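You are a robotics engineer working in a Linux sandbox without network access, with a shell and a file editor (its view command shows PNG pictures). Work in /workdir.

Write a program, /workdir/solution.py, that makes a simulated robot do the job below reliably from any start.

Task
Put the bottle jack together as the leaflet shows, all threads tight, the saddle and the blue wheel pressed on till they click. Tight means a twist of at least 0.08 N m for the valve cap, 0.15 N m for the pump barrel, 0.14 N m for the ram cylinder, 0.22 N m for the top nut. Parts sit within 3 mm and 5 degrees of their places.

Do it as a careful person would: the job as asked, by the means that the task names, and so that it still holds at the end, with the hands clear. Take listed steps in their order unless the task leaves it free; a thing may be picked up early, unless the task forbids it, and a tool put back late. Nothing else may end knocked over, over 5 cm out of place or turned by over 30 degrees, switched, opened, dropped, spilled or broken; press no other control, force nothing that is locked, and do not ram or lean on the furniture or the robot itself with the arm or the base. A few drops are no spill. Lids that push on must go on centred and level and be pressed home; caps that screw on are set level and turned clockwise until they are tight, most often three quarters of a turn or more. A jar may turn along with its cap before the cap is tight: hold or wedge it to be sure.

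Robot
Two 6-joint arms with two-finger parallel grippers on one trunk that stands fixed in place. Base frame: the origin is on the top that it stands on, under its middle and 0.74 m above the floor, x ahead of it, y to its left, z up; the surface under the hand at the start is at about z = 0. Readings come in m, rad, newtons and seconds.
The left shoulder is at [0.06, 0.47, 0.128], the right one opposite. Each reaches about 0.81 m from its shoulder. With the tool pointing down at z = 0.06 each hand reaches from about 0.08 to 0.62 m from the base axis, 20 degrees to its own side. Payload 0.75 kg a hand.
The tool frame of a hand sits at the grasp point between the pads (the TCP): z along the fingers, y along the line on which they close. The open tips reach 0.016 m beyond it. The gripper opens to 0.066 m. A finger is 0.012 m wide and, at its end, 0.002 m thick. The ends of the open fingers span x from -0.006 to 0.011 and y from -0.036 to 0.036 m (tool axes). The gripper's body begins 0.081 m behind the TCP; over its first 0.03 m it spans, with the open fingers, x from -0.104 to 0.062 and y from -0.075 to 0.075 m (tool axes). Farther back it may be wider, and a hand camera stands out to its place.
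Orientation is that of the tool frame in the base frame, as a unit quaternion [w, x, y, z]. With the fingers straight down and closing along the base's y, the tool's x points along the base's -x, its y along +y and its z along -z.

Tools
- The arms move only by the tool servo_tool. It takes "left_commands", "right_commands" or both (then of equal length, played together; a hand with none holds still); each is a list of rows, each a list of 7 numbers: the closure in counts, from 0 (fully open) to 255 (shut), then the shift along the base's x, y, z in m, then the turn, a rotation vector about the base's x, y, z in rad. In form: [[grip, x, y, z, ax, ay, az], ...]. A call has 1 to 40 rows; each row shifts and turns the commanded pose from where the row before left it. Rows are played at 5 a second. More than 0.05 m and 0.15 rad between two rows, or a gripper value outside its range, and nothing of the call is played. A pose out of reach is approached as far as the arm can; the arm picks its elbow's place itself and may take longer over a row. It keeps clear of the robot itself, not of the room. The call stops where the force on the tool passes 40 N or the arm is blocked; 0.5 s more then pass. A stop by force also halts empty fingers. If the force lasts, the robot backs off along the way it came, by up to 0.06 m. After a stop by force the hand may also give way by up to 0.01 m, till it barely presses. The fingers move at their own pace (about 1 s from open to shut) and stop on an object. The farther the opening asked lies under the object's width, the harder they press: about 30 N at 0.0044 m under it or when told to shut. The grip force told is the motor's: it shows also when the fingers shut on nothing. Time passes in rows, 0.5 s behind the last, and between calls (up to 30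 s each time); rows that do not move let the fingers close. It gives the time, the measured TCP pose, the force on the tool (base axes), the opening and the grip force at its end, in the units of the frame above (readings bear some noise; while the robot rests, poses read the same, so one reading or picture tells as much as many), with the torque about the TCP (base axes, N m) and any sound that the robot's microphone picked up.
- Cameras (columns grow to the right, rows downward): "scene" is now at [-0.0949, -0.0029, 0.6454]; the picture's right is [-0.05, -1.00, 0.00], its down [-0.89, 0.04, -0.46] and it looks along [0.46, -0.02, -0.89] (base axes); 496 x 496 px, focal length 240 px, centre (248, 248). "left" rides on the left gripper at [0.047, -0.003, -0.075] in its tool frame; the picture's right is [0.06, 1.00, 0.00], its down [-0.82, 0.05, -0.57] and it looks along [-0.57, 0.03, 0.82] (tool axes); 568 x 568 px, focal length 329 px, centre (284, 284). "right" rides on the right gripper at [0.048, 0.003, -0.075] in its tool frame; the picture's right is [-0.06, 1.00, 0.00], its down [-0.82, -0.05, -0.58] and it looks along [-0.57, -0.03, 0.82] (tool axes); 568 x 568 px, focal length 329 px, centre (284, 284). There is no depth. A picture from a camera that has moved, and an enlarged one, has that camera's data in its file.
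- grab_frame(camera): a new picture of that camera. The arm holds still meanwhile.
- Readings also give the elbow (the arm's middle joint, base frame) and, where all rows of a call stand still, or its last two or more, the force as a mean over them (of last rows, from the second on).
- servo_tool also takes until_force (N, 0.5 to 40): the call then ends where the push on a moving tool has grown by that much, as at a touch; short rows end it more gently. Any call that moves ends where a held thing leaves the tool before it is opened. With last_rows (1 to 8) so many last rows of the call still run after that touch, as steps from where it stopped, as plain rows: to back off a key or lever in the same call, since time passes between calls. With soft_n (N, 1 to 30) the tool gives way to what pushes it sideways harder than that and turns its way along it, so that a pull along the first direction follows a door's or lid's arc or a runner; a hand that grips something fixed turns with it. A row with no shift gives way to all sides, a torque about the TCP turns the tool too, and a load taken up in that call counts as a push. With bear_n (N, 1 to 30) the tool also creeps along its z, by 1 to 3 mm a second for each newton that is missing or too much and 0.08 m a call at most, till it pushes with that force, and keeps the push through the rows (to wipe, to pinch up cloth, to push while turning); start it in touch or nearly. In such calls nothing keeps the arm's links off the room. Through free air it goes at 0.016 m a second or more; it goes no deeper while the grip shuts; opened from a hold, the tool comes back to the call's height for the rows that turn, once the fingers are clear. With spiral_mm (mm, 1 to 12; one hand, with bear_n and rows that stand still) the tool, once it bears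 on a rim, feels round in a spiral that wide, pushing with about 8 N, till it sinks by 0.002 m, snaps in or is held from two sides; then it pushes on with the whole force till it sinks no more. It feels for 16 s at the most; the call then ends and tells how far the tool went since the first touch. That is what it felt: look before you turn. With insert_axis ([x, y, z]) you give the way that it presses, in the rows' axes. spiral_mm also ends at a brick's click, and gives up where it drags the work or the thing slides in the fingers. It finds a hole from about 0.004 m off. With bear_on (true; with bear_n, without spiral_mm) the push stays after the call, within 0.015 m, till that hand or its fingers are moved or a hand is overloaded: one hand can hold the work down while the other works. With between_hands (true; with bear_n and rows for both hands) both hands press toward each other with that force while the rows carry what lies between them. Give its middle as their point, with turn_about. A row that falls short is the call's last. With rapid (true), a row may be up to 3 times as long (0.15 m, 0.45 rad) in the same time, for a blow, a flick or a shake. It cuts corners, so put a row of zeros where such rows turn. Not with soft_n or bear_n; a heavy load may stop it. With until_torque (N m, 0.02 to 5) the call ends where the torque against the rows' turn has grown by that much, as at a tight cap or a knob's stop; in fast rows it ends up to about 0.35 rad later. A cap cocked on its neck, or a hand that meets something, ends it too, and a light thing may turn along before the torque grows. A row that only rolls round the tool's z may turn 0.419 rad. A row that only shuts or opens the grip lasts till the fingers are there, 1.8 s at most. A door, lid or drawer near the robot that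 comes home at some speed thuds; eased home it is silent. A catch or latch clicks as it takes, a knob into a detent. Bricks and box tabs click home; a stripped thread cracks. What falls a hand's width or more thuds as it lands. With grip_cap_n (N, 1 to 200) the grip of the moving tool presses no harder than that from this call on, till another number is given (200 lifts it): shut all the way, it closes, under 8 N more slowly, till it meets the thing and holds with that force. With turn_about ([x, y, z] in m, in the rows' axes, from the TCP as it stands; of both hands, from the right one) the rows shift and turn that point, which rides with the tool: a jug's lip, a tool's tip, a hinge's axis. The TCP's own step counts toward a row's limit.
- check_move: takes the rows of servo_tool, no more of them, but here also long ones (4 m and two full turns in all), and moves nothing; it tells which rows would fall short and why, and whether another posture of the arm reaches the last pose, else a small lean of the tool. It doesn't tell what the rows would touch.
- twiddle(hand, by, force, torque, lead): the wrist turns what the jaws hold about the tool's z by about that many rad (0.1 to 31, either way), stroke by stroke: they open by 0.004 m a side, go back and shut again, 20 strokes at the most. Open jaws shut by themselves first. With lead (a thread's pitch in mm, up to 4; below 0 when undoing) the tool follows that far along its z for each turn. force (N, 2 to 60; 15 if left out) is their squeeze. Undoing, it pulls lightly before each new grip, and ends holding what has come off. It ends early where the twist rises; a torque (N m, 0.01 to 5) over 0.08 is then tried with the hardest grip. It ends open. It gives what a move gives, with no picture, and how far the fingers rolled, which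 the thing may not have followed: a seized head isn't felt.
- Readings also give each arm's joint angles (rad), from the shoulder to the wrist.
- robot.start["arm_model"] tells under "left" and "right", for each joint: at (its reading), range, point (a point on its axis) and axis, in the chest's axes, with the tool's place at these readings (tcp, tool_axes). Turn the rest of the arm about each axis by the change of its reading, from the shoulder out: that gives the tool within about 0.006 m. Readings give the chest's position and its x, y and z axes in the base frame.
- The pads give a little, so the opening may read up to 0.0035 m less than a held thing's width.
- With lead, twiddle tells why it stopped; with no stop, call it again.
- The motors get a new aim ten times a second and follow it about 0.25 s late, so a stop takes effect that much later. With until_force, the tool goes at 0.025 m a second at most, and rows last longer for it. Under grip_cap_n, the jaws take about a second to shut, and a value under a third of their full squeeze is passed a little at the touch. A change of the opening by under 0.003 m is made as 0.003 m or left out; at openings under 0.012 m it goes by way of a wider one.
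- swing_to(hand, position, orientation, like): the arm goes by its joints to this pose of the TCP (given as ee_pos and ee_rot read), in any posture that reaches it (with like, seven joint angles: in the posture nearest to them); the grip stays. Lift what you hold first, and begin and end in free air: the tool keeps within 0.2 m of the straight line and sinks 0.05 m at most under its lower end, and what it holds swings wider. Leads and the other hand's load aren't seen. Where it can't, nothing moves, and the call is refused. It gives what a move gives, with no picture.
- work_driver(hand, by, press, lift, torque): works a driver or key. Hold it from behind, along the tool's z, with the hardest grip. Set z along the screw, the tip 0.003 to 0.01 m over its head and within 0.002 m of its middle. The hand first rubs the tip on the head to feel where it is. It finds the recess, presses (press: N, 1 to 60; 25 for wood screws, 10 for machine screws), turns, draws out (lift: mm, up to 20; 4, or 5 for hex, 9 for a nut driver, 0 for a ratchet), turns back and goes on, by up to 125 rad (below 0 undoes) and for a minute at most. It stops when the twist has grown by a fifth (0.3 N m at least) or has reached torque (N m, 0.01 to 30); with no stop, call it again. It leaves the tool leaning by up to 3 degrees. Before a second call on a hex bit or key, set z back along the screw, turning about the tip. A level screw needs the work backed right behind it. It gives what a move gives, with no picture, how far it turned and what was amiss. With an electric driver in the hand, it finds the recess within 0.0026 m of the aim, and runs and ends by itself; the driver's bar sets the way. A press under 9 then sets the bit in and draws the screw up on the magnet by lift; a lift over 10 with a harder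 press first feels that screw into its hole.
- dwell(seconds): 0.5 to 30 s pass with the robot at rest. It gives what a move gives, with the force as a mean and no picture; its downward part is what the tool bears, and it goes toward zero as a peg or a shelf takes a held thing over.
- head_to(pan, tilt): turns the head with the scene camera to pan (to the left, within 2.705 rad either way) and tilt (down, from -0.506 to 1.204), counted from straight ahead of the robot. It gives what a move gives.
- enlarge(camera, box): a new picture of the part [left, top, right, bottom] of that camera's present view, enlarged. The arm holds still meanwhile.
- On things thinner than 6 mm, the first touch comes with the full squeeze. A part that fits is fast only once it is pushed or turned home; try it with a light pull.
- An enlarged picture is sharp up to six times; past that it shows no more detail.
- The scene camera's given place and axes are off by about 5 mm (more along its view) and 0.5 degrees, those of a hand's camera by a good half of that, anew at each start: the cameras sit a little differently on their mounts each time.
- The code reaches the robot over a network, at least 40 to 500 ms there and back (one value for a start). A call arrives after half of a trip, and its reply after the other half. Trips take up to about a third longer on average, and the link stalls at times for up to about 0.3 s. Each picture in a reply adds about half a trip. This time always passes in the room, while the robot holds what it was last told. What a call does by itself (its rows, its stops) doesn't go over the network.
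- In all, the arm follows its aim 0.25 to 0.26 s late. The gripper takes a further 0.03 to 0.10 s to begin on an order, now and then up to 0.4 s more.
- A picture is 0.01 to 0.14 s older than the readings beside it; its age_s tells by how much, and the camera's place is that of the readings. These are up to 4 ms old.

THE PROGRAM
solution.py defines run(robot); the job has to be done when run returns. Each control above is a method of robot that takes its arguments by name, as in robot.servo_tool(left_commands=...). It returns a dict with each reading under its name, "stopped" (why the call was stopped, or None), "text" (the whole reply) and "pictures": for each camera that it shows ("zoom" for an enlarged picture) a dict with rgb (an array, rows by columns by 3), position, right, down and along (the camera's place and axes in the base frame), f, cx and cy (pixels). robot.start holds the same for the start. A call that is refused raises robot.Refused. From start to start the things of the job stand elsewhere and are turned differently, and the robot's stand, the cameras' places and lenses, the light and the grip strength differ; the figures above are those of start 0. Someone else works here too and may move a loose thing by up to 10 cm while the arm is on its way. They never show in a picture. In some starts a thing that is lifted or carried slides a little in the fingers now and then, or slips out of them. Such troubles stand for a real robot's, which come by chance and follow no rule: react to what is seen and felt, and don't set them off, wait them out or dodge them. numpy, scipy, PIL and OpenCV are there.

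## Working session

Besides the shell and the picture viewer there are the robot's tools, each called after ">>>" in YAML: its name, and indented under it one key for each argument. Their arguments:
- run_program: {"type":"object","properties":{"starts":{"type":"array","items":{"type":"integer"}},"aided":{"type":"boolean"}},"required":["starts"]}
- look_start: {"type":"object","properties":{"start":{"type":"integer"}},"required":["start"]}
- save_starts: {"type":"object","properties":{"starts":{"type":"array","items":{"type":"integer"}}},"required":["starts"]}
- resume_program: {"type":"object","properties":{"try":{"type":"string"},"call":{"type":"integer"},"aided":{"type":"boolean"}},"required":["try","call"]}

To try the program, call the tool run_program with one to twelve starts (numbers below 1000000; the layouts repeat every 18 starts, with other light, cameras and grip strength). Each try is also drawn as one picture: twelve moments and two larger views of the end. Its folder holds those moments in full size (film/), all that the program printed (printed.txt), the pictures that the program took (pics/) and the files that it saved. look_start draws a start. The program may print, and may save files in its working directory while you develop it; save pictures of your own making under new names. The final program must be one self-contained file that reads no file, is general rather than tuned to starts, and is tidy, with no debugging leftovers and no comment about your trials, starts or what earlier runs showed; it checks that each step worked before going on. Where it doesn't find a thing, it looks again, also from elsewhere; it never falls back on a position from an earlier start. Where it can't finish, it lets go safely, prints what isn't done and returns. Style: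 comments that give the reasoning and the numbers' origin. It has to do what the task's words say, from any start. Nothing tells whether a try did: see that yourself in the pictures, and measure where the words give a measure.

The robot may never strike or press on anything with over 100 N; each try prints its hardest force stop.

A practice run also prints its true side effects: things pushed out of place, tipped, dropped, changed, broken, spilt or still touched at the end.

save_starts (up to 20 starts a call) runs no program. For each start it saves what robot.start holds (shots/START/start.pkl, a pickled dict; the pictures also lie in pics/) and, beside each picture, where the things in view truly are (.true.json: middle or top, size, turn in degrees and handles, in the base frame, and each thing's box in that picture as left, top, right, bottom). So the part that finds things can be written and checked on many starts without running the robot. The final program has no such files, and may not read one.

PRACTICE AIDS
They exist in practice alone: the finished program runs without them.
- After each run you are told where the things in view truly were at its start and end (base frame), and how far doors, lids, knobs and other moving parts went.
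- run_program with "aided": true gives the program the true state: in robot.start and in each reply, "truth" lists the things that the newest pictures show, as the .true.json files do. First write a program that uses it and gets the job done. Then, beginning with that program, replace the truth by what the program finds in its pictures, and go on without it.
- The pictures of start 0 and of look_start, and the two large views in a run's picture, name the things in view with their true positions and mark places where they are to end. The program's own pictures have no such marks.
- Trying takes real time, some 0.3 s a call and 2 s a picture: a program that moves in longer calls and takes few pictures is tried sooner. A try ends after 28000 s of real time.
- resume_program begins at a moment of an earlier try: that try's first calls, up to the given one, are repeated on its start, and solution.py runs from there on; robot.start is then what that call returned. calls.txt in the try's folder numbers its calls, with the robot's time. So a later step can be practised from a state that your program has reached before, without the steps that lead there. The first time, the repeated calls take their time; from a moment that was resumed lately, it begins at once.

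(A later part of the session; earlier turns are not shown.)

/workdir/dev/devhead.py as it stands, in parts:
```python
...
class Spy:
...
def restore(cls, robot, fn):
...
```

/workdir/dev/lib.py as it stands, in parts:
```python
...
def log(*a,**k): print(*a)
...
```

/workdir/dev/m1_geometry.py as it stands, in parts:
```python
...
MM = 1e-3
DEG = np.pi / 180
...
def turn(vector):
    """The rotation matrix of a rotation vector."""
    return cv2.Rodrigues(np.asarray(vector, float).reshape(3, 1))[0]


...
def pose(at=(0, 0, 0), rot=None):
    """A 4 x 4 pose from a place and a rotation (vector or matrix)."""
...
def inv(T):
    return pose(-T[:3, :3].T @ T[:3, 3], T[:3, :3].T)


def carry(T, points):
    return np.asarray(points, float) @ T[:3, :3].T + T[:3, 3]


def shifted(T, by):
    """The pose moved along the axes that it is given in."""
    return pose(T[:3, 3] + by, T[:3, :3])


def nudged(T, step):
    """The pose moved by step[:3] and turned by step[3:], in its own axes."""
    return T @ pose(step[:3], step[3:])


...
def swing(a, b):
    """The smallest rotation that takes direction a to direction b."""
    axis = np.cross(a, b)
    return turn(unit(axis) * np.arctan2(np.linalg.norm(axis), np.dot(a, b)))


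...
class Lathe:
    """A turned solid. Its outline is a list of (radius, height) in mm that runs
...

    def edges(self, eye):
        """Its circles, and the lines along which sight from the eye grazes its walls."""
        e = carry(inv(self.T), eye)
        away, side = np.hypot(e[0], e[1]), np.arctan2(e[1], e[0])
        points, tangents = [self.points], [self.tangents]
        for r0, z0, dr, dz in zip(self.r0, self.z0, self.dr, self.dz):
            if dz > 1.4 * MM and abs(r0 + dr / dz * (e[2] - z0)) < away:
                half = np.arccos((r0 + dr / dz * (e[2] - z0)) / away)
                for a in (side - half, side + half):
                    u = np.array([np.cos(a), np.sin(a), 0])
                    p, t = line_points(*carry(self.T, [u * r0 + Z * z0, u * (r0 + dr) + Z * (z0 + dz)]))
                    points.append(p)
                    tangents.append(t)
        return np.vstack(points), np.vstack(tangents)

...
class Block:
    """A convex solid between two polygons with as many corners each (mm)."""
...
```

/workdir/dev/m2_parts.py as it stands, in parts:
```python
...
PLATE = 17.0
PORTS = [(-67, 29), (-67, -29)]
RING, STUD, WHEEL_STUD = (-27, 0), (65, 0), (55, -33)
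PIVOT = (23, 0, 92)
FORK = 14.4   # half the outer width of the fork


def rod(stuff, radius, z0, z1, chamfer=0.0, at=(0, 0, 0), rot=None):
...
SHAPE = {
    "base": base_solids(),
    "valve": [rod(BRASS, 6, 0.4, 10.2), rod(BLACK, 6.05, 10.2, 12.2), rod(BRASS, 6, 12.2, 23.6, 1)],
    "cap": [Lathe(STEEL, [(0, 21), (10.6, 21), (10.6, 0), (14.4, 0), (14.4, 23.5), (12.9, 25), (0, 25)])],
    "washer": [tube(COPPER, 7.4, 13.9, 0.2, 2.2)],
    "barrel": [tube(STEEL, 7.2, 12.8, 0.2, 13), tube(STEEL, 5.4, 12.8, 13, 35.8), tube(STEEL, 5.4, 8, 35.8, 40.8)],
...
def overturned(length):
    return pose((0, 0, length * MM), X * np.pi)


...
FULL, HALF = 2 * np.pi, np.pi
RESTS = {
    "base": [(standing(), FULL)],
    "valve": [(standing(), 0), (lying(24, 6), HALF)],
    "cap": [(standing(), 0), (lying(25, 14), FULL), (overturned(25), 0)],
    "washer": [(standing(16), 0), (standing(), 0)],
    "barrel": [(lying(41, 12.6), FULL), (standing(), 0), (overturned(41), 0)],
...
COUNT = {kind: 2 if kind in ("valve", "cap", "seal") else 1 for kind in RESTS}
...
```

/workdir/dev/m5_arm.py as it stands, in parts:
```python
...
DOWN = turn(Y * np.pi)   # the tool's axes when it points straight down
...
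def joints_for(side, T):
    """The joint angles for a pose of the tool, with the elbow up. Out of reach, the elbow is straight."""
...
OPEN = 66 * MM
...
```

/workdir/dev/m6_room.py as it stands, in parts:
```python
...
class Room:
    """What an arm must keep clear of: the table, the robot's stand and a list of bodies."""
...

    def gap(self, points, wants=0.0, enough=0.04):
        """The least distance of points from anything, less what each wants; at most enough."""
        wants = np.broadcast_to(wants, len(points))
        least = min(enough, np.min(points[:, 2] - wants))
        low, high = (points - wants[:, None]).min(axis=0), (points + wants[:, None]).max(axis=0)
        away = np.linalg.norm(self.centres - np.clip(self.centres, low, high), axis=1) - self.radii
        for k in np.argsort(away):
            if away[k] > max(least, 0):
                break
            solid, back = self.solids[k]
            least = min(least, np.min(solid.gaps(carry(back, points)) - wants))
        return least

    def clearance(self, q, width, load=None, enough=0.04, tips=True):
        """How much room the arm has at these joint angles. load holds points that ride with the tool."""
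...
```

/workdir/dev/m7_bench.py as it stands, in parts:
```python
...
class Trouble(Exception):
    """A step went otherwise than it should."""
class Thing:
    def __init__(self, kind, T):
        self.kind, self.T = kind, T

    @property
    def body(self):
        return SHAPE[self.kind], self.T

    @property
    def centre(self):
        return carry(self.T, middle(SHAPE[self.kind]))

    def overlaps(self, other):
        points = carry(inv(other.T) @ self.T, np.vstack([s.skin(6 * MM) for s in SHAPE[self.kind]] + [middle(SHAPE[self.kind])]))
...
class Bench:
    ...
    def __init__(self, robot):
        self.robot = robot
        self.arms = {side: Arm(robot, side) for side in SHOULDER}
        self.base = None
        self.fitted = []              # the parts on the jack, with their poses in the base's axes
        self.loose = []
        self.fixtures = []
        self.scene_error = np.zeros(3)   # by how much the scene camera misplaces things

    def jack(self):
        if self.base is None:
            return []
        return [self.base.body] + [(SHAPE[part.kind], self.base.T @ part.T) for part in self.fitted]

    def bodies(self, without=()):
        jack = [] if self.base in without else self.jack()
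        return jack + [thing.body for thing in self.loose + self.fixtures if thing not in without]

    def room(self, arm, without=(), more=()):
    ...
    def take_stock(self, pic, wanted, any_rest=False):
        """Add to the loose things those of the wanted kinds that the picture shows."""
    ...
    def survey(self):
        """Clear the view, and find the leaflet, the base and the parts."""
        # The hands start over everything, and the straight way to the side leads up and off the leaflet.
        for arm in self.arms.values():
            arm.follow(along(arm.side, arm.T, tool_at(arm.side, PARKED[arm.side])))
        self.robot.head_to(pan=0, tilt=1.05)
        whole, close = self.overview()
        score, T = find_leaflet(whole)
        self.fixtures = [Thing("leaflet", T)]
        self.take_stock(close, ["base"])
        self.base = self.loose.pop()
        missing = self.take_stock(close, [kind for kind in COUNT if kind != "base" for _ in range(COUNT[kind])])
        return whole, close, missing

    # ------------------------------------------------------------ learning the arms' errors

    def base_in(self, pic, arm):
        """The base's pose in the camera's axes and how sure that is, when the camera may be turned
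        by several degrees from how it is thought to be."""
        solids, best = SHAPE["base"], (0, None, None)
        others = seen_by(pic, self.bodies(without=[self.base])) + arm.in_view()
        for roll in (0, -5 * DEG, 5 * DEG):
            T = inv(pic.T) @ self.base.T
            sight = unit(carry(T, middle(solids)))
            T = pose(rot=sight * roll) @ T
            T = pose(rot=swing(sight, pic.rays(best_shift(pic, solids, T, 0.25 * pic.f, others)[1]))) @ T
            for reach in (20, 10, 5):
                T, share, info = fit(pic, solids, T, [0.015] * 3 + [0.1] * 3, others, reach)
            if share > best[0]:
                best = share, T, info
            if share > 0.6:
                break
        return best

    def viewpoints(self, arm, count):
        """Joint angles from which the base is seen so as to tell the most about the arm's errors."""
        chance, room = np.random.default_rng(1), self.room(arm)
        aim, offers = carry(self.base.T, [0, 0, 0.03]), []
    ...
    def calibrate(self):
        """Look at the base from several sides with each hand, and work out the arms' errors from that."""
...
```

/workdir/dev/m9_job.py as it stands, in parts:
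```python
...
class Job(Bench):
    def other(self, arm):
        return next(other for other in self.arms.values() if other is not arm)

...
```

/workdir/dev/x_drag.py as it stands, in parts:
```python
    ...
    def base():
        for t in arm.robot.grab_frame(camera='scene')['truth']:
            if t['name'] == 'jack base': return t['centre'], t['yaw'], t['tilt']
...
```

```bash
cd /workdir/dev; cat x_step.py x_close.py lib.py t_plan.py; ls /workdir /workdir/runs /workdir/shots | head -120
```

```text
def fetch(b, seat):
    t = [t for t in b.loose if t.kind == seat.kind][0]
    A = Site(b, t, t.T); G = Site(b, t, b.base.T @ seat.T, seat)
    c, arm, hold = best_move(A, G)
    log('plan', seat.kind, c, arm.side, hold)
    b.pick(t, arm, A.best(arm, hold)[1])
    return t, arm, *b.bring(arm, seat, G.best(arm, hold)[1])
def leave(b, arm, t, seat, out):
    arm.grip(arm.width + 0.012); arm.load = None
    t.T = seat.T; b.fitted.append(t)
    arm.follow(along(arm.side, arm.T, nudged(arm.T, [0, 0, -0.06, 0, 0, 0])), speed=0.015)
    log('after', truth_of(b, t.kind), pic=arm.look())

def run(robot):
    robot = Spy(robot)
    b = restore(Job, robot, '/workdir/runs/011_start3/state_cal.pkl')
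    for t in b.loose:
        if t.kind == 'saddle': t.kind = 'cap'
        elif t.kind == 'cap' and t.centre[1] < .1: t.kind = 'saddle'
    b.fixtures.append(Thing('rack', pose((.4481, .3828, 0), Z * -96 * DEG)))
    Z6 = np.zeros(6)
    for n, seat in enumerate(STEPS[:4]):
        t, arm, tool, out = fetch(b, seat)
        r = arm.step_to(shifted(tool, out * (seat.depth - 0.003))); log('in', state(arm, tool, out, r))
        r = arm.play([Z6] * (3, 10)[n % 2], bear_n=5, insert_axis=list(map(float, -out))); log('bear', state(arm, tool, out, r), r['clock'])
        r = arm.play([Z6] * 3); log('rest', state(arm, tool, out, r), r['clock'])
        if n == 2:
            for k in range(3):
                r = arm.note(robot.twiddle(hand=arm.side, by=3.0, force=20, torque=0.15, lead=1.5)); log('twiddle', state(arm, tool, out, r), r['clock'], truth_of(b, 'cap'))
        if n == 3:
            for k in range(10):
                r = arm.play([[0, 0, 0, 0, 0, -0.2]] * 5, until_torque=0.15); log('turn', state(arm, tool, out, r), r['left_moment'], r['clock'])
                if r['stopped']: break
                if k % 2:
                    arm.grip(0.036); arm.play([[0, 0, 0, 0, 0, 0.4]] * 5); arm.grip(0); log(truth_of(b, 'cap'))
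        leave(b, arm, t, seat, out)
        save(b, str(n))

def run(robot):
    robot = Spy(robot)
    b = Bench(robot)
    whole, close, missing = b.survey()
    log('missing', missing, whole=whole, close=close, truth=Spy.truth, things=[(t.kind, t.T, t.score) for t in b.loose], leaflet=b.fixtures[0].T, base=b.base.T)
    b.calibrate()
    b.scene_error = (settle(close, SHAPE['base'], match(close, SHAPE['base'], b.base.T, 40)[1], reach=8)[0] - b.base.T)[:3, 3]
    log('scene error', b.scene_error * 1e3)
    for t in b.loose + b.fixtures: t.T = shifted(t.T, -b.scene_error)
    save(b, 'cal')
    rng = np.random.default_rng(0)
    for arm in b.arms.values():
        done = set()
        for t in sorted(b.loose, key=lambda t: t.centre[0]):
            if (t.centre[1] > 0) != (arm.side == 'left') or (t.kind in done and t.kind != 'seal'): continue
            done.add(t.kind)
            size = 2 * max(np.linalg.norm(s.centre - middle(SHAPE[t.kind])) + s.radius for s in SHAPE[t.kind])
            room = b.room(arm); dirs = []
            for elev in (80, 50, 28):
                for _ in range(500):
                    az = rng.uniform(-np.pi, np.pi); e = (elev + rng.normal() * 4) * DEG
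                    d = -np.array([np.cos(e) * np.cos(az), np.cos(e) * np.sin(az), np.sin(e)])
                    s = unit([0, -0.25, 1])
                    Rc = turn(d * rng.uniform(-np.pi, np.pi)) @ swing(s, d)
                    dist = max(0.15, size * 1.5) * rng.uniform(1, 1.3)
                    T = pose(t.centre - d * dist, Rc) @ inv(arm.mount)
                    q = joints_for(arm.side, T)
                    if leeway(q) > 0 and np.abs(q - arm.q).max() < 1.0 + _ / 200 and room.clearance(q, OPEN) > 0.03: break
                else: continue
                try: b.travel(arm, q)
                except Trouble: continue
                C = arm.T @ arm.mount; p = carry(inv(C), t.centre); px = p[:2] / p[2] * 329 + 284
                half = int(np.clip((size / 2 + 0.022) / p[2] * 329, 50, 280)); c = np.clip(px, half, 568 - half).astype(int)
                pic = arm.look([int(c[0] - half), int(c[1] - half), int(c[0] + half), int(c[1] + half)])
                log('close', t.kind, elev, pic=pic, kind=t.kind, T=t.T, truth=Spy.truth)
                if t.kind in ('washer', 'seal'): log('rack', pic=arm.look())
        b.park(arm)
import glob,os,pickle,sys,time
from PIL import Image, ImageDraw
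_d=os.path.dirname(os.path.abspath(__file__))
def source(): return ''.join(open(f).read() for f in sorted(glob.glob(_d+'/m[0-9]*.py')))
for _f in sorted(glob.glob(_d+'/m[0-9]*.py')): exec(compile(open(_f).read(),_f,'exec'))
np.set_printoptions(precision=2,suppress=True,linewidth=170)
def overlay(pic,bodies,scale=1,cols=((0,255,0),(0,255,255),(255,0,255),(255,255,0)),gain=1.4,others=()):
    im=np.clip(pic.rgb*gain,0,255).astype(np.uint8)
    im=cv2.resize(im,None,fx=scale,fy=scale,interpolation=cv2.INTER_CUBIC)
    for i,(s,T) in enumerate(bodies):
        o=Outline(pic,s,T,[b for j,b in enumerate(bodies) if j!=i]+list(others))
        for p in pic.pixels(carry(T,o.points)):
            q=np.rint((p+.5)*scale-.5).astype(int); im[max(q[1],0):q[1]+1+(scale>=2),max(q[0],0):q[0]+1+(scale>=2)]=cols[i%len(cols)]
    return im
def sheet(ims,n,fn='/tmp/a.png',labels=None):
    h=max(i.shape[0] for i in ims); w=max(i.shape[1] for i in ims)
    W=Image.new('RGB',(w*n,h*((len(ims)+n-1)//n)))
    for k,i in enumerate(ims):
        im=Image.fromarray(np.ascontiguousarray(i))
        if labels: ImageDraw.Draw(im).text((3,3),str(labels[k]),fill=(255,255,255))
        W.paste(im,(w*(k%n),h*(k//n)))
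    W.save(fn)
exec(open(_d+'/devhead.py').read())
def log(*a,**k): print(*a)
def unpack(d):
    T=d['T']; p=Picture(dict(rgb=d['rgb'],f=d['f'],cx=d['centre'][0]+.5,cy=d['centre'][1]+.5,right=T[:3,0],down=T[:3,1],along=T[:3,2],position=T[:3,3])); p.read=d['read']; return p
def entries(run):
    f=open(glob.glob(f'{_d}/../runs/{run}*/log.pkl')[0],'rb'); out=[]
    while True:
        try: e=pickle.load(f)
        except EOFError: return out
        out.append({k:(unpack(v) if isinstance(v,dict) and 'rgb' in v else v) for k,v in e.items()})
from lib import *
class R: start=pickle.load(open(f'../shots/3/start.pkl','rb'))
b=restore(Bench,R,'../runs/011_start3/state_cal.pkl')
for t in b.loose:
    if t.kind=='saddle': t.kind='cap'
    elif t.kind=='cap' and t.centre[1]<.1: t.kind='saddle'
for seat in STEPS:
    t=[t for t in b.loose if t.kind==seat.kind][0]; t0=time.time()
    A=Site(b,t,t.T); G=Site(b,t,b.base.T@seat.T,seat)
    c,arm,hold=best_move(A,G)
    print(seat.kind,round(c,2),arm and (arm.side,hold[0],round(hold[1]/DEG),round(A.best(arm,hold)[0],2),round(G.best(arm,hold)[0],2)),round(time.time()-t0,1),'goal',[(a.side,min((round(G.best(a,h)[0],2),round(h[1]/DEG)) for h in ways_to_hold(t.kind))) for a in b.arms.values()])
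    b.loose.remove(t); b.fitted.append(Thing(t.kind,seat.T))
/workdir:
dev
pics
runs
shots
solution.py
start0

/workdir/runs:
002_start1
003_start0
004_start0
005_start0
006_start3
006_start7
007_start7
008_start3
008_start7
009_start3
009_start7
010_start3
011_start3
012_start3
013_start3
014_start3

/workdir/shots:
0
1
10
11
12
13
14
15
16
17
2
3
4
5
6
7
8
9
```

```bash
cd /workdir; ls runs/014_start3 runs/014_start3/film pics start0/pics | head -70; cat runs/014_start3/log.txt | cut -c1-260 | tail -50
```

```text
pics:

runs/014_start3:
calls.txt
film
film.png
log.pkl
log.txt
pics
printed.txt
replies.txt
solution.py
state_0.pkl
state_1.pkl
state_2.pkl
state_3.pkl

runs/014_start3/film:
00_97s.png
01_114s.png
02_128s.png
03_143s.png
04_163s.png
05_194s.png
06_221s.png
07_262s.png
08_280s.png
09_317s.png
10_331s.png
11_343s.png

start0/pics:
000_left.json
000_left.png
000_right.json
000_right.png
000_scene.json
000_scene.png
[92] after [([-67.0, -28.0, 30.0], 0, -44.0), ([-67.0, 29.0, 30.0], 0, -43.0), ([-336.0, 33.0, 13.0], 0, 166.0), ([-141.0, -14.0, 13.0], 0, 84.0)]
[92] saved 1
[92] plan cap 0.027 left (15, 0.0)
[94] refind cap 0.936 [-8.07  0.53  0.  ]
[102] at hold [-0.82 -1.56 -0.44  6.28 -4.16  3.5 ]
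[103] gripped 28.100 [-1.11 -1.25 -0.54  2.86 -7.15 -0.86]
[106] load cap 0.735 [-0.27 -0.59  0.72 -2.04  4.61 -0.42] 28.100
[106] base 0.715 [-0.42  0.17  0.13  0.55  2.77  0.88]
[112] before 25.000 [0.35 0.07 0.76] [-0.07  0.03  0.04]
[113] load cap 0.734 [ 0.05  0.02 -0.09 -2.59  0.97  0.04] 28.100
[113] base 0.706 [-0.02  0.05  0.06 -0.52  3.1  -0.21]
[119] before 11.700 [ 0.33 -0.29  0.66] [-0.11 -0.17  0.3 ]
[120] in left 6.1 side [-0.03  0.03  0.  ] tilt [ 0.1  -0.03 -0.02] F [-0.6 -0.5  2.5] w 28.1 
[121] bear left 4.8 side [-0.16  0.41  0.  ] tilt [0.06 0.12 0.04] F [-0.38  0.83  8.04] w 28.1  197.700
[122] rest left 4.8 side [-0.16  0.4   0.  ] tilt [ 0.06  0.12 -0.11] F [-0.79  1.16 10.83] w 28.1  198.900
[124] twiddle left 5.6 side [1.05 2.28 0.  ] tilt [ 0.17  0.02 50.47] F [-0.48  0.85  1.03] w 65.9 fingers rolled: 3.002 | strokes: 3 220.600 [([-67.0, 29.0, 39.0], 0, -94.0), ([-141.0, -14.0, 13.0], 0, 84.0)]
[126] twiddle left 4.9 side [2.47 1.78 0.  ] tilt [  0.58  -0.12 102.28] F [-0.98  1.27 -0.58] w 44.4 fingers rolled: 3.002 | strokes: 3 238.800 [([-67.0, 30.0, 39.0], 0, 96.0), ([-141.0, -14.0, 13.0], 0, 84.0)]
[128] twiddle left 4.1 side [2.5  1.73 0.  ] tilt [ 0.49  0.24 93.42] F [ 0.34 -0.33  0.13] w 44.0 fingers rolled: 3.002 | strokes: 3 262.300 [([-67.0, 29.0, 38.0], 0, -73.0), ([-141.0, -14.0, 13.0], 0, 84.0)]
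[132] after [([-67.0, 29.0, 38.0], 0, -73.0), ([-141.0, -14.0, 13.0], 0, 84.0)]
[132] saved 2
[132] plan cap 0.011 left (15, 0.0)
[134] refind cap 0.904 [-7.39 -2.47  0.  ]
[142] at hold [-0.49  0.04 -0.67  1.53 -4.48  3.12]
[143] gripped 27.800 [-0.28  0.12 -0.57 -0.38 -3.71 -3.96]
[146] load cap 0.593 [ 0.46 -0.54 -0.77  8.76 81.84 -0.13] 27.800
[146] base 0.671 [ 0.47  0.03  0.3  -3.94  0.45 -1.2 ]
[152] before 25.000 [ 0.65  1.71 -0.96] [-0.36  0.28 -0.3 ]
[153] load cap 0.643 [-0.48 -0.02  1.93  1.26 17.65 -0.13] 27.800
[153] base 0.703 [-0.2   0.02  0.33 -5.06  0.54 -0.43]
[159] before 11.700 [ 1.13 -0.23  0.35] [-0.17 -0.3  -0.33]
[160] in left 6.7 side [-0.47  1.24  0.  ] tilt [ 0.14 -0.06  0.32] F [-0.3 -0.8  1.8] w 27.8 
[161] bear left 3.4 side [-0.65  0.57  0.  ] tilt [ 0.17 -0.21  0.16] F [-0.64  0.06  6.26] w 27.8  300.200
[162] rest left 3.4 side [-0.65  0.57  0.  ] tilt [ 0.17 -0.21  0.16] F [-0.59 -0.64  5.3 ] w 27.8  301.400
[163] turn left 3.1 side [-0.77  0.89  0.  ] tilt [ 6.54 -0.83 57.16] F [-3.2  1.7  3. ] w 27.8  [-0.2, -0.21, 0.04] 303.100
[164] turn left 2.8 side [-0.5   1.44  0.  ] tilt [ 13.79  -0.95 113.4 ] F [-2.4  1.4  1.7] w 27.8  [-0.26, -0.13, 0.09] 304.800
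[168] [([-66.0, 29.0, 38.0], 0, -73.0), ([-67.0, -29.0, 40.0], 0, -47.0)]
[169] turn left -4.4 side [-0.65  5.96  0.  ] tilt [ 7.08  0.38 56.96] F [-1.4  2.7 -2.5] w 28.1  [-0.29, -0.35, 0.04] 310.500
[170] turn left -4.4 side [-0.03  5.65  0.  ] tilt [ 14.85  -0.15 113.1 ] F [-0.8  2.2 -4.9] w 28.1  [-0.45, -0.15, 0.08] 312.200
[174] [([-67.0, 29.0, 38.0], 0, -73.0), ([-67.0, -29.0, 39.0], 0, -152.0)]
[175] turn left -4.9 side [-4.08  5.6   0.  ] tilt [ 7.06  0.53 57.32] F [-3.2  2.4 -4.3] w 27.4  [-0.24, -0.44, 0.01] 318.300
[176] turn left -4.8 side [-4.72  8.58  0.  ] tilt [ 15.91   0.17 113.82] F [-6.3  9.4 -0.9] w 27.4  [-0.61, -0.13, 0.07] 320.000
[180] [([-67.0, 30.0, 38.0], 0, -74.0), ([-67.0, -28.0, 39.0], 0, 124.0)]
[181] turn left -4.5 side [-4.52  5.21  0.  ] tilt [ 7.37  0.35 57.3 ] F [-4.   2.5 -2.2] w 27.4  [-0.24, -0.2, 0.03] 325.800
[182] turn left -4.4 side [-5.43  9.05  0.  ] tilt [ 15.56   0.22 113.28] F [-7.8 11.   0. ] w 27.4  [-0.22, -0.01, 0.13] 327.400
[186] [([-67.0, 28.0, 38.0], 0, -74.0), ([-67.0, -30.0, 38.0], 0, 27.0)]
[187] turn left -5.0 side [-3.98  6.42  0.  ] tilt [ 7.21  0.58 57.12] F [-3.5  2.3 -3.9] w 27.4  [-0.18, -0.37, 0.02] 333.100
[188] turn left -4.9 side [-5.01  9.8   0.  ] tilt [ 15.61   0.04 113.15] F [-6.7 10.6 -0.8] w 27.4  [-0.29, -0.11, 0.06] 334.800
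[192] [([-67.0, 29.0, 38.0], 0, -75.0), ([-67.0, -29.0, 38.0], 0, -65.0)]
[196] after [([-67.0, 29.0, 38.0], 0, -75.0), ([-67.0, -29.0, 38.0], 0, -64.0)]
[196] saved 3
```

View /workdir/start0/pics/000_scene.png

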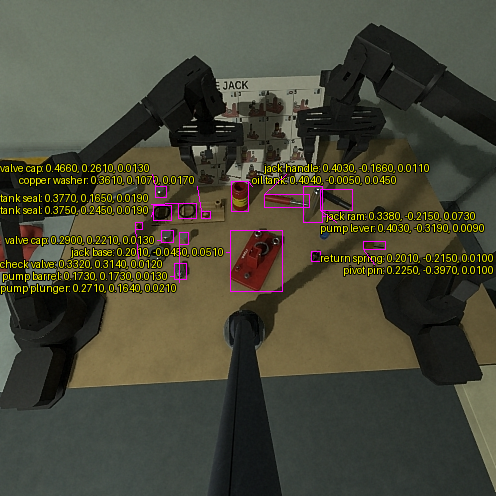

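```bash
cd /workdir/dev; grep -A1 -E "twiddle|bear" ../runs/014_start3/replies.txt | cut -c1-420 | head -24; cat ../runs/014_start3/calls.txt | sed -n '120,130p' | cut -c1-300; python3 - <<'E'
import pickle
L=pickle.load(open('layouts.pkl','rb'))
print(type(L), len(L))
b,l,t=L[3]
for x in t: print(x['name'],x['centre'],x['yaw'],x.get('size'))
E
```

```text
[66] servo_tool {'left_commands': 3, 'bear_n': 5, 'insert_axis': [-0.0, -0.0, -1.0]}
    clock: 131.4 | left_ee_pos: [0.3102, 0.1221, 0.0549] | left_force: [-0.2, -1.9, 2.1] | left_mean force: [0.63, -1.43, 2.06] | left_moment: [0.1, 0.12, -0.04] | left_width: 0.0107 | left_grasp_force: 33.4
--
[87] servo_tool {'left_commands': 10, 'bear_n': 5, 'insert_axis': [-0.0, -0.0, -1.0]}
    clock: 158.0 | left_ee_pos: [0.2498, 0.1204, 0.0523] | left_force: [-0.7, 1.1, 5.7] | left_mean force: [-0.62, 0.33, 5.82] | left_moment: [-0.09, -0.06, 0.0] | left_width: 0.0104 | left_grasp_force: 33.3
--
[121] servo_tool {'left_commands': 3, 'bear_n': 5, 'insert_axis': [-0.0, -0.0, -1.0]}
    clock: 197.7 | left_ee_pos: [0.3083, 0.1199, 0.0553] | left_force: [-0.7, 1.3, 11.4] | left_mean force: [-0.38, 0.83, 8.04] | left_moment: [0.28, 0.07, -0.02] | left_width: 0.0281 | left_grasp_force: 34.0
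--
[123] twiddle {'hand': 'left', 'by': 3.0, 'force': 20, 'torque': 0.15, 'lead': 1.5}
    clock: 220.6 | left_ee_pos: [0.3069, 0.1212, 0.0561] | left_force: [-0.4, 1.3, 1.8] | left_mean force: [-0.48, 0.85, 1.03] | left_moment: [0.1, 0.02, -0.01] | left_width: 0.0659 | left_grasp_force: 0.1 | fingers rolled: 3.002 | strokes: 3
--
[125] twiddle {'hand': 'left', 'by': 3.0, 'force': 20, 'torque': 0.15, 'lead': 1.5}
    clock: 238.8 | left_ee_pos: [0.3063, 0.1224, 0.0554] | left_force: [-0.8, 1.5, -0.1] | left_mean force: [-0.98, 1.27, -0.58] | left_moment: [-0.16, -0.04, 0.0] | left_width: 0.0444 | left_grasp_force: 0.1 | fingers rolled: 3.002 | strokes: 3
--
[127] twiddle {'hand': 'left', 'by': 3.0, 'force': 20, 'torque': 0.15, 'lead': 1.5}
    clock: 262.3 | left_ee_pos: [0.3065, 0.1218, 0.0546] | left_force: [0.5, -0.1, -0.9] | left_mean force: [0.34, -0.33, 0.13] | left_moment: [-0.01, -0.09, -0.01] | left_width: 0.044 | left_grasp_force: 0.1 | fingers rolled: 3.002 | strokes: 3
--
[161] servo_tool {'left_commands': 10, 'bear_n': 5, 'insert_axis': [-0.0, -0.0, -1.0]}
    clock: 300.2 | left_ee_pos: [0.2488, 0.1217, 0.055] | left_force: [-0.6, -0.4, 5.1] | left_mean force: [-0.64, 0.06, 6.26] | left_moment: [0.1, 0.08, -0.03] | left_width: 0.0278 | left_grasp_force: 33.0
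120 196.4 s servo_tool
121 197.7 s servo_tool
122 198.9 s servo_tool
123 220.6 s twiddle
124 220.8 s grab_frame
125 238.8 s twiddle
126 238.9 s grab_frame
127 262.3 s twiddle
128 262.5 s grab_frame
129 263.6 s servo_tool
130 265.7 s servo_tool
<class 'list'> 18
jack base [0.279, 0.058, 0.051] -90.0 [0.174, 0.094, 0.102]
check valve [0.366, 0.176, 0.012] -30.0 [0.012, 0.012, 0.024]
copper washer [0.428, 0.322, 0.017] -96.0 [0.027, 0.027, 0.002]
return spring [0.36, -0.166, 0.01] -20.0 [0.022, 0.022, 0.02]
pump plunger [0.474, 0.128, 0.021] -127.0 [0.025, 0.025, 0.042]
tank seal [0.461, 0.458, 0.019] -96.0 [0.053, 0.053, 0.005]
tank seal [0.452, 0.378, 0.019] -96.0 [0.053, 0.053, 0.005]
jack ram [0.52, -0.152, 0.073] -67.0 [0.022, 0.022, 0.146]
oil tank [0.351, 0.475, 0.045] -175.0 [0.049, 0.049, 0.09]
pump lever [0.332, -0.095, 0.009] -26.0 [0.107, 0.019, 0.019]
pivot pin [0.462, 0.024, 0.01] 169.0 [0.019, 0.056, 0.019]
jack handle [0.338, -0.255, 0.011] 33.0 [0.165, 0.021, 0.021]
valve cap [0.312, 0.394, 0.013] 166.0 [0.028, 0.028, 0.025]
valve cap [0.265, 0.199, 0.013] 84.0 [0.028, 0.028, 0.025]
pump barrel [0.449, -0.07, 0.013] -138.0 [0.025, 0.025, 0.041]
ram cylinder [0.118, 0.239, 0.015] 104.0 [0.031, 0.031, 0.115]
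```

```bash
cd /workdir/dev; python3 - <<'E'
import re
s=open('m1_geometry.py').read()
s=s.replace('''    def edges(self, eye):
        """Its circles,''','''    def placed(self, T):
        T = T @ self.T
        return Lathe(self.stuff, self.outline / MM, T[:3, 3] / MM, T[:3, :3])

    def edges(self, eye):
        """Its circles,''')
s=s.replace('''    def edges(self, eye):
        return self.points, self.tangents
''','''    def placed(self, T):
        return Block(self.stuff, *np.split(carry(T, self.corners) / MM, 2))

    def edges(self, eye):
        return self.points, self.tangents
''')
open('m1_geometry.py','w').write(s)

s=open('m7_bench.py').read()
s=s.replace('''        self.kind, self.T = kind, T

    @property
    def body(self):
        return SHAPE[self.kind], self.T
''','''        self.kind, self.T = kind, T
        self.fitted = []   # the solids of the parts that have been put on it

    @property
    def solids(self):
        return SHAPE[self.kind] + self.fitted

    @property
    def body(self):
        return self.solids, self.T
''')
s=s.replace('''        self.fitted = []              # the parts on the jack, with their poses in the base's axes
''','')
s=s.replace('''    def jack(self):
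        if self.base is None:
            return []
        return [self.base.body] + [(SHAPE[part.kind], self.base.T @ part.T) for part in self.fitted]

    def bodies(self, without=()):
        jack = [] if self.base in without else self.jack()
        return jack + [thing.body for thing in self.loose + self.fixtures if thing not in without]
''','''    def bodies(self, without=()):
        return [thing.body for thing in [self.base, *self.loose, *self.fixtures] if thing and thing not in without]
''')
s=s.replace('''        missing = self.take_stock(close, [kind for kind in COUNT if kind != "base" for _ in range(COUNT[kind])])
        return whole, close, missing
''','''        missing = self.take_stock(close, [kind for kind in COUNT if kind != "base" for _ in range(COUNT[kind])])
        log("missing", missing, whole=whole, close=close, truth=Spy.truth, things=[(t.kind, t.T, t.score) for t in self.loose], leaflet=T, base=self.base.T)
        self.place_rack()
        seen = self.base.T
        self.calibrate()
        # The hands now know the base's place better than the head's camera does.
        self.scene_error = (seen - self.base.T)[:3, 3]
        for thing in self.loose + self.fixtures:
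            thing.T = shifted(thing.T, -self.scene_error)

    def place_rack(self):
        """The rack has the table's colour, so its pose is taken from the three rings on it."""
        rings = [thing for thing in self.loose if thing.kind in ("seal", "washer")]
        best = 0.01, None
        for count in (3, 2):
            for spots in itertools.permutations(RACK, count):
                for some in itertools.combinations(rings, count):
                    if all(ring.kind == kind for ring, (kind, _) in zip(some, spots)):
                        model, seen = np.array([at for _, at in spots]) * MM, np.array([ring.centre for ring in some])
                        (x, y, _), (u, v, _) = (model - model.mean(axis=0)).T, (seen - seen.mean(axis=0)).T
                        T = pose(seen.mean(axis=0) * [1, 1, 0], Z * np.arctan2(x @ v - y @ u, x @ u + y @ v)) @ pose(-model.mean(axis=0))
                        best = min(best, (np.abs(carry(T, model) - seen)[:, :2].max(), T), key=lambda trial: trial[0])
            if best[1] is not None:
                self.fixtures.append(Thing("rack", best[1]))
                return
''')
open('m7_bench.py','w').write(s)
s=open('m2_parts.py').read()
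s=s.replace('''FORK = 14.4   # half the outer width of the fork
''','''FORK = 14.4   # half the outer width of the fork
RACK = [("seal", (0, 0, 0)), ("seal", (-80, 0, 0)), ("washer", (58, -17, 0))]
''')
open('m2_parts.py','w').write(s)
E
cat > m8_plan.py <<'E'


# ---------------------------------------------------------------- where to take hold

PAD = np.array([2, 0, 10]) * MM   # the middle of the pads' flat ends, in the tool's axes

# For each kind: its width between the fingers and the places along its axis at which it may be taken,
# in mm, the best first. They leave the fingertips clear of what the part goes into.
HOLDS = {
    "valve": (10.6, [22.5, 13]), "cap": (28.1, [15]), "washer": (27, [5, 7.2]), "barrel": (25, [29, 22]),
    "seal": (53, [5.5, 7.2]), "cylinder": (30.7, [100, 62]), "ram": (22, [126, 80]), "tank": (49, [72, 50]),
    "nut": (46.2, [14]), "wheel": (24, [11.5]), "saddle": (31, [10.5]), "spring": (22, [14.5, 10]),
    "plunger": (25, [40]), "lever": (15.8, [52]), "pin": (20, [46]), "handle": (22, [95]),
}
SCREWED = {"cap": 0.08, "barrel": 0.15, "cylinder": 0.14, "nut": 0.22}   # N m, from the task
# Weight in N and height of its middle in mm, of the parts heavy enough to swivel between the fingers.
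HEAVY = {"cylinder": (3.3, 57), "ram": (4.1, 70), "lever": (2.0, 50), "handle": (1.6, 85)}
EITHER_WAY = {"cylinder": 115, "spring": 20, "seal": 5, "washer": 2.4, "valve": 24}   # alike at both ends; lengths in mm
SPARE = 9 * MM   # how far each finger opens beyond a part


class Seat:
    """A part's place in the base's axes. It comes from the side that way points to, and starts to
    go in depth before it; from clear before it on, the hand is free to go any way."""

    def __init__(self, kind, at, depth, clear=0, axis=Z, way=None):
        self.kind, self.T = kind, pose(np.array(at) * MM, swing(Z, axis))
        self.depth, self.clear = depth * MM, max(depth, clear) * MM
        self.way = axis if way is None else way


# The leaflet's steps 2 to 17.
STEPS = [
    *(Seat("valve", (*port, 18), 12.7) for port in PORTS),
    *(Seat("cap", (*port, 22), 8.7, 19) for port in PORTS),
    Seat("washer", (*STUD, PLATE), 12.8),
    Seat("barrel", (*STUD, 19.5), 10.3),
    Seat("seal", (*RING, PLATE), 11.2),
    Seat("cylinder", (*RING, PLATE), 11.2),
    Seat("ram", (*RING, PLATE), 115),
    Seat("tank", (*RING, 22), 30, 141),
    Seat("seal", (*RING, 106.5), 5, 57),
    Seat("nut", (*RING, 111.5), 20.5, 52),
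    Seat("wheel", (*WHEEL_STUD, 21.3), 10.4),
    Seat("saddle", (*RING, 153.5), 9.5),
    Seat("spring", (*STUD, 55.5), 5),
    Seat("plunger", (*STUD, 40), 20.5, 36),
    Seat("lever", (14, 0, 92), 17.5, axis=X, way=Z),
    Seat("pin", (PIVOT[0], 19.5, PIVOT[2]), 34, axis=-Y),
    Seat("handle", (85, 0, 92), 36, axis=X),
]


def hold_on(station, lean, roll):
    """The tool's pose in a part's axes. With no lean it comes from the part's far end."""
    return pose((0, 0, station * MM), turn(Z * roll) @ DOWN @ turn(Y * lean)) @ pose(-PAD)


def rolls(kind):
    return np.arange(0, FULL, {"nut": FULL / 6, "lever": HALF}.get(kind, 15 * DEG))


def ways_to_hold(kind):
    return [(station, lean * DEG) for station in HOLDS[kind][1] for lean in range(-165, 181, 15)]


class Site:
    """A pose at which a part lies, or is to be set, and how well each arm can hold it there."""

    def __init__(self, rooms, kind, T, seat=None):
        self.rooms, self.kind, self.T, self.seat = rooms, kind, T, seat
        self.known = {}

    def stations(self, tool):
        """The poses that the tool passes, from the hold on outward."""
        if self.seat is not None:
            out = (self.T @ inv(self.seat.T))[:3, :3] @ self.seat.way
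            return [shifted(tool, out * d) for d in (0, self.seat.depth, self.seat.clear + 0.015)]
        return [tool, nudged(tool, [0, 0, -0.03, 0, 0, 0]), nudged(tool, [0, 0, -0.07, 0, 0, 0]), shifted(tool, Z * 0.04)]

    def strain(self, arm, tool):
        """How awkward that pose of the tool is for the arm, and its joint angles on the way out."""
        tilt = np.arccos(np.clip(-tool[2, 2], -1, 1))
        if abs(tool[2, 1]) > 0.1 or tilt > 70 * DEG or (self.seat and self.kind in SCREWED and tilt > 5 * DEG):
            return np.inf, None
        way = np.array([joints_for(arm.side, T) for T in self.stations(tool)])
        spare = min(map(leeway, way))
        if spare < 0 or np.ptp(way, axis=0).max() > 1.5:
            return np.inf, None
        return tilt ** 2 + 0.03 * abs(way[0][5]) + 3 * max(0, 0.15 - spare), way

    def squeeze(self, arm, way):
        """How little room the hand has on that way. The fingertips come close to things by design;
        what counts is the room for the rest."""
        room, grip = self.rooms[arm], HOLDS[self.kind][0] * MM
        width, least = min(OPEN, grip + 2 * SPARE), 0.012
        for q in way:
            least = room.clearance(q, width, enough=least, tips=False)
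            if least < 1.5 * MM:
                return np.inf
        if min(room.clearance(way[0], w, enough=0) for w in (width, grip)) < (-1.5 * MM if self.seat else 0):
            return np.inf
        return 0.5 * (1 - least / 0.012) ** 2

    def best(self, arm, hold):
        """The least cost of a hold over the rolls about the part's axis, and the tool's pose for it."""
        if (arm, hold) not in self.known:
            best = np.inf, None
            weight, height = HEAVY.get(self.kind, (0, 0))
            # The pads bear a twist of some 0.06 N m.
            if weight * abs(hold[0] - height) * MM * np.hypot(*self.T[:2, 2]) < 0.06:
                tools = [self.T @ hold_on(*hold, roll) for roll in rolls(self.kind)]
                for (cost, way), tool in sorted(((self.strain(arm, T), T) for T in tools), key=lambda offer: offer[0][0]):
                    if cost >= best[0] - 0.01:
                        break
                    best = min(best, (cost + self.squeeze(arm, way), tool), key=lambda offer: offer[0])
            self.known[arm, hold] = best
        return self.known[arm, hold]


class Move:
    """The easiest way to take a part from one site to another, if there is one under the bound."""

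    def __init__(self, start, goal, bound=np.inf):
        self.goal, self.cost = goal, np.inf
        for hold in sorted(ways_to_hold(start.kind), key=lambda hold: abs(hold[1])):
            for arm in start.rooms:
                cost = 0.2 * HOLDS[start.kind][1].index(hold[0])
                for site in sorted((start, goal), key=lambda site: not site.known):
                    if cost < min(bound, self.cost):
                        cost += site.best(arm, hold)[0]
                if cost < min(bound, self.cost):
                    self.cost, self.arm, self.start = cost, arm, start
                    self.take, self.leave = start.best(arm, hold)[1], goal.best(arm, hold)[1]


def free_spots(room, near, count):
    """Places on the table with room around them, the best first and not too close to each other."""
    grid = [np.array([x, y, 0.02]) for x in np.arange(0.1, 0.55, 0.025) for y in np.arange(-0.4, 0.41, 0.025)]
    gaps = [room.gap(np.array([p, p + Z * 0.06]), enough=0.1, table=False) for p in grid]
    merits = [gap - 0.1 * min(np.linalg.norm(p - n) for n in near) - 0.1 * abs(p[1]) for p, gap in zip(grid, gaps)]
    spots = []
    for k in np.argsort(merits)[::-1]:
        if gaps[k] > 0.035 and len(spots) < count and all(np.linalg.norm(grid[k] * [1, 1, 0] - p) > 0.07 for p in spots):
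            spots.append(grid[k] * [1, 1, 0])
    return spots


def first_move(bench, thing, seat):
    """The first move of the easiest route to the seat. A part that lies the wrong way, or out of the
    right arm's reach, is set down on the table on the way, once or twice."""
    kind = thing.kind
    rooms = {arm: Room(arm.side, bench.bodies(without=[thing])) for arm in bench.arms.values()}
    room = next(iter(rooms.values()))
    flips = [np.eye(4)] + ([overturned(EITHER_WAY[kind])] if kind in EITHER_WAY and abs(thing.T[2, 2]) < 0.5 else [])
    starts = [Site(rooms, kind, thing.T @ flip) for flip in flips]
    goal = Site(rooms, kind, bench.base.T @ seat.T, seat)
    cheapest = functools.partial(min, key=lambda move: move.cost)
    best = cheapest(Move(start, goal) for start in starts)
    least, stop = best.cost, 1.5   # a stop on the way costs as much as a tool that leans by 70 degrees
    if least < stop + 0.5:
        return best
    skin = np.vstack([s.skin(10 * MM) for s in SHAPE[kind]])
    rests = [(rest, period) for rest, period in RESTS[kind] if rest[2, 2] > -0.5 and carry(rest, skin)[:, 2].min() < 5 * MM]
    stages = [Site(rooms, kind, T) for spot in free_spots(room, [thing.centre, bench.base.centre], 8) for rest, period in rests
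              for T in (pose(spot, Z * yaw) @ rest for yaw in (np.arange(0, FULL, 45 * DEG) if abs(rest[2, 2]) < 0.5 else [0]))
              if room.gap(carry(T, skin), table=False) > 0.02]
    reached, leading = [], []
    for stage in sorted(stages, key=lambda stage: -stage.T[2, 2]):
        if least < np.inf and stage.T[2, 2] < 0.5 < goal.T[2, 2]:
            break
        first = cheapest(Move(start, stage, least - stop) for start in starts)
        last = Move(stage, goal, least - stop)
        reached, leading = reached + [first], leading + [last]
        if first.cost + stop + last.cost < least:
            best, least = first, first.cost + stop + last.cost
    if least == np.inf:
        for first, last in sorted(itertools.product(reached, leading), key=lambda pair: pair[0].cost + pair[1].cost):
            if first.cost + last.cost < np.inf and Move(first.goal, last.start).cost < np.inf:
                return first
        raise Trouble("no way to bring the %s to its place" % kind)
    return best
E
python3 - <<'E'
s=open('/workdir/dev/m6_room.py').read()
s=s.replace('''    def gap(self, points, wants=0.0, enough=0.04):''','''    def gap(self, points, wants=0.0, enough=0.04, table=True):''')
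s=s.replace('''        least = min(enough, np.min(points[:, 2] - wants))''','''        least = min(enough, np.min(points[:, 2] - wants)) if table else enough''')
open('/workdir/dev/m6_room.py','w').write(s)
E
cat > t_plan.py <<'E'
from lib import *
class R: start=pickle.load(open(f'../shots/3/start.pkl','rb'))
b=restore(Bench,R,'../runs/014_start3/state_1.pkl')
for t in b.loose+b.fixtures+[b.base]: t.fitted=[]
for seat in STEPS[2:]:
    t=[t for t in b.loose if t.kind==seat.kind][0]
    while True:
        t0=time.time(); m=first_move(b,t,seat)
        print(seat.kind,round(m.cost,2),m.arm.side,'tilts',[round(np.arccos(-T[2,2]-1e-9*np.sign(-T[2,2]))/DEG) for T in (m.take,m.leave)],'to',m.goal.T[:3,3],m.goal.T[2,2].round(1),round(time.time()-t0,1))
        if m.goal.seat: break
        t.T=m.goal.T
    b.loose.remove(t); b.base.fitted+=[s.placed(seat.T) for s in t.solids]
E
export OMP_NUM_THREADS=1; python3 t_plan.py
```

```text
cap 0.03 left tilts [0, 0] to [0.31 0.13 0.02] 1.0 0.3
cap 0.01 left tilts [0, 0] to [0.25 0.13 0.02] 1.0 0.3
washer 0.55 left tilts [0, 0] to [ 0.28 -0.    0.02] 1.0 1.5
barrel 0.01 right tilts [0, 0] to [ 0.41 -0.01  0.01] 0.0 15.5
barrel 1.87 right tilts [30, 60] to [ 0.12 -0.02  0.  ] 1.0 3.2
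barrel 0.03 left tilts [0, 0] to [ 0.28 -0.    0.02] 1.0 0.4
seal 0.04 left tilts [0, 0] to [0.28 0.09 0.02] 1.0 0.4
cylinder 1.56 right tilts [45, 45] to [ 0.12 -0.02  0.  ] 1.0 2.9
cylinder 0.01 left tilts [0, 0] to [0.28 0.09 0.02] 1.0 0.3
ram 1.27 right tilts [45, 45] to [0.28 0.09 0.02] 1.0 0.5
tank 0.02 left tilts [0, 0] to [0.28 0.09 0.02] 1.0 0.2
seal 0.0 left tilts [0, 0] to [0.28 0.09 0.11] 1.0 0.3
nut 0.03 left tilts [0, 0] to [0.28 0.09 0.11] 1.0 0.1
wheel 0.21 right tilts [15, 15] to [0.25 0.01 0.02] 1.0 0.4
saddle 0.04 left tilts [0, 0] to [0.28 0.09 0.15] 1.0 0.7
spring 0.11 right tilts [0, 0] to [ 0.28 -0.    0.06] 1.0 0.4
plunger 0.02 left tilts [0, 0] to [ 0.28 -0.    0.04] 1.0 0.2
lever 0.07 right tilts [0, 0] to [0.28 0.05 0.09] 0.0 0.1
pin 0.96 left tilts [30, 30] to [0.3  0.04 0.09] 0.0 0.1
handle 0.08 right tilts [0, 0] to [ 0.28 -0.02  0.09] 0.0 0.1
```

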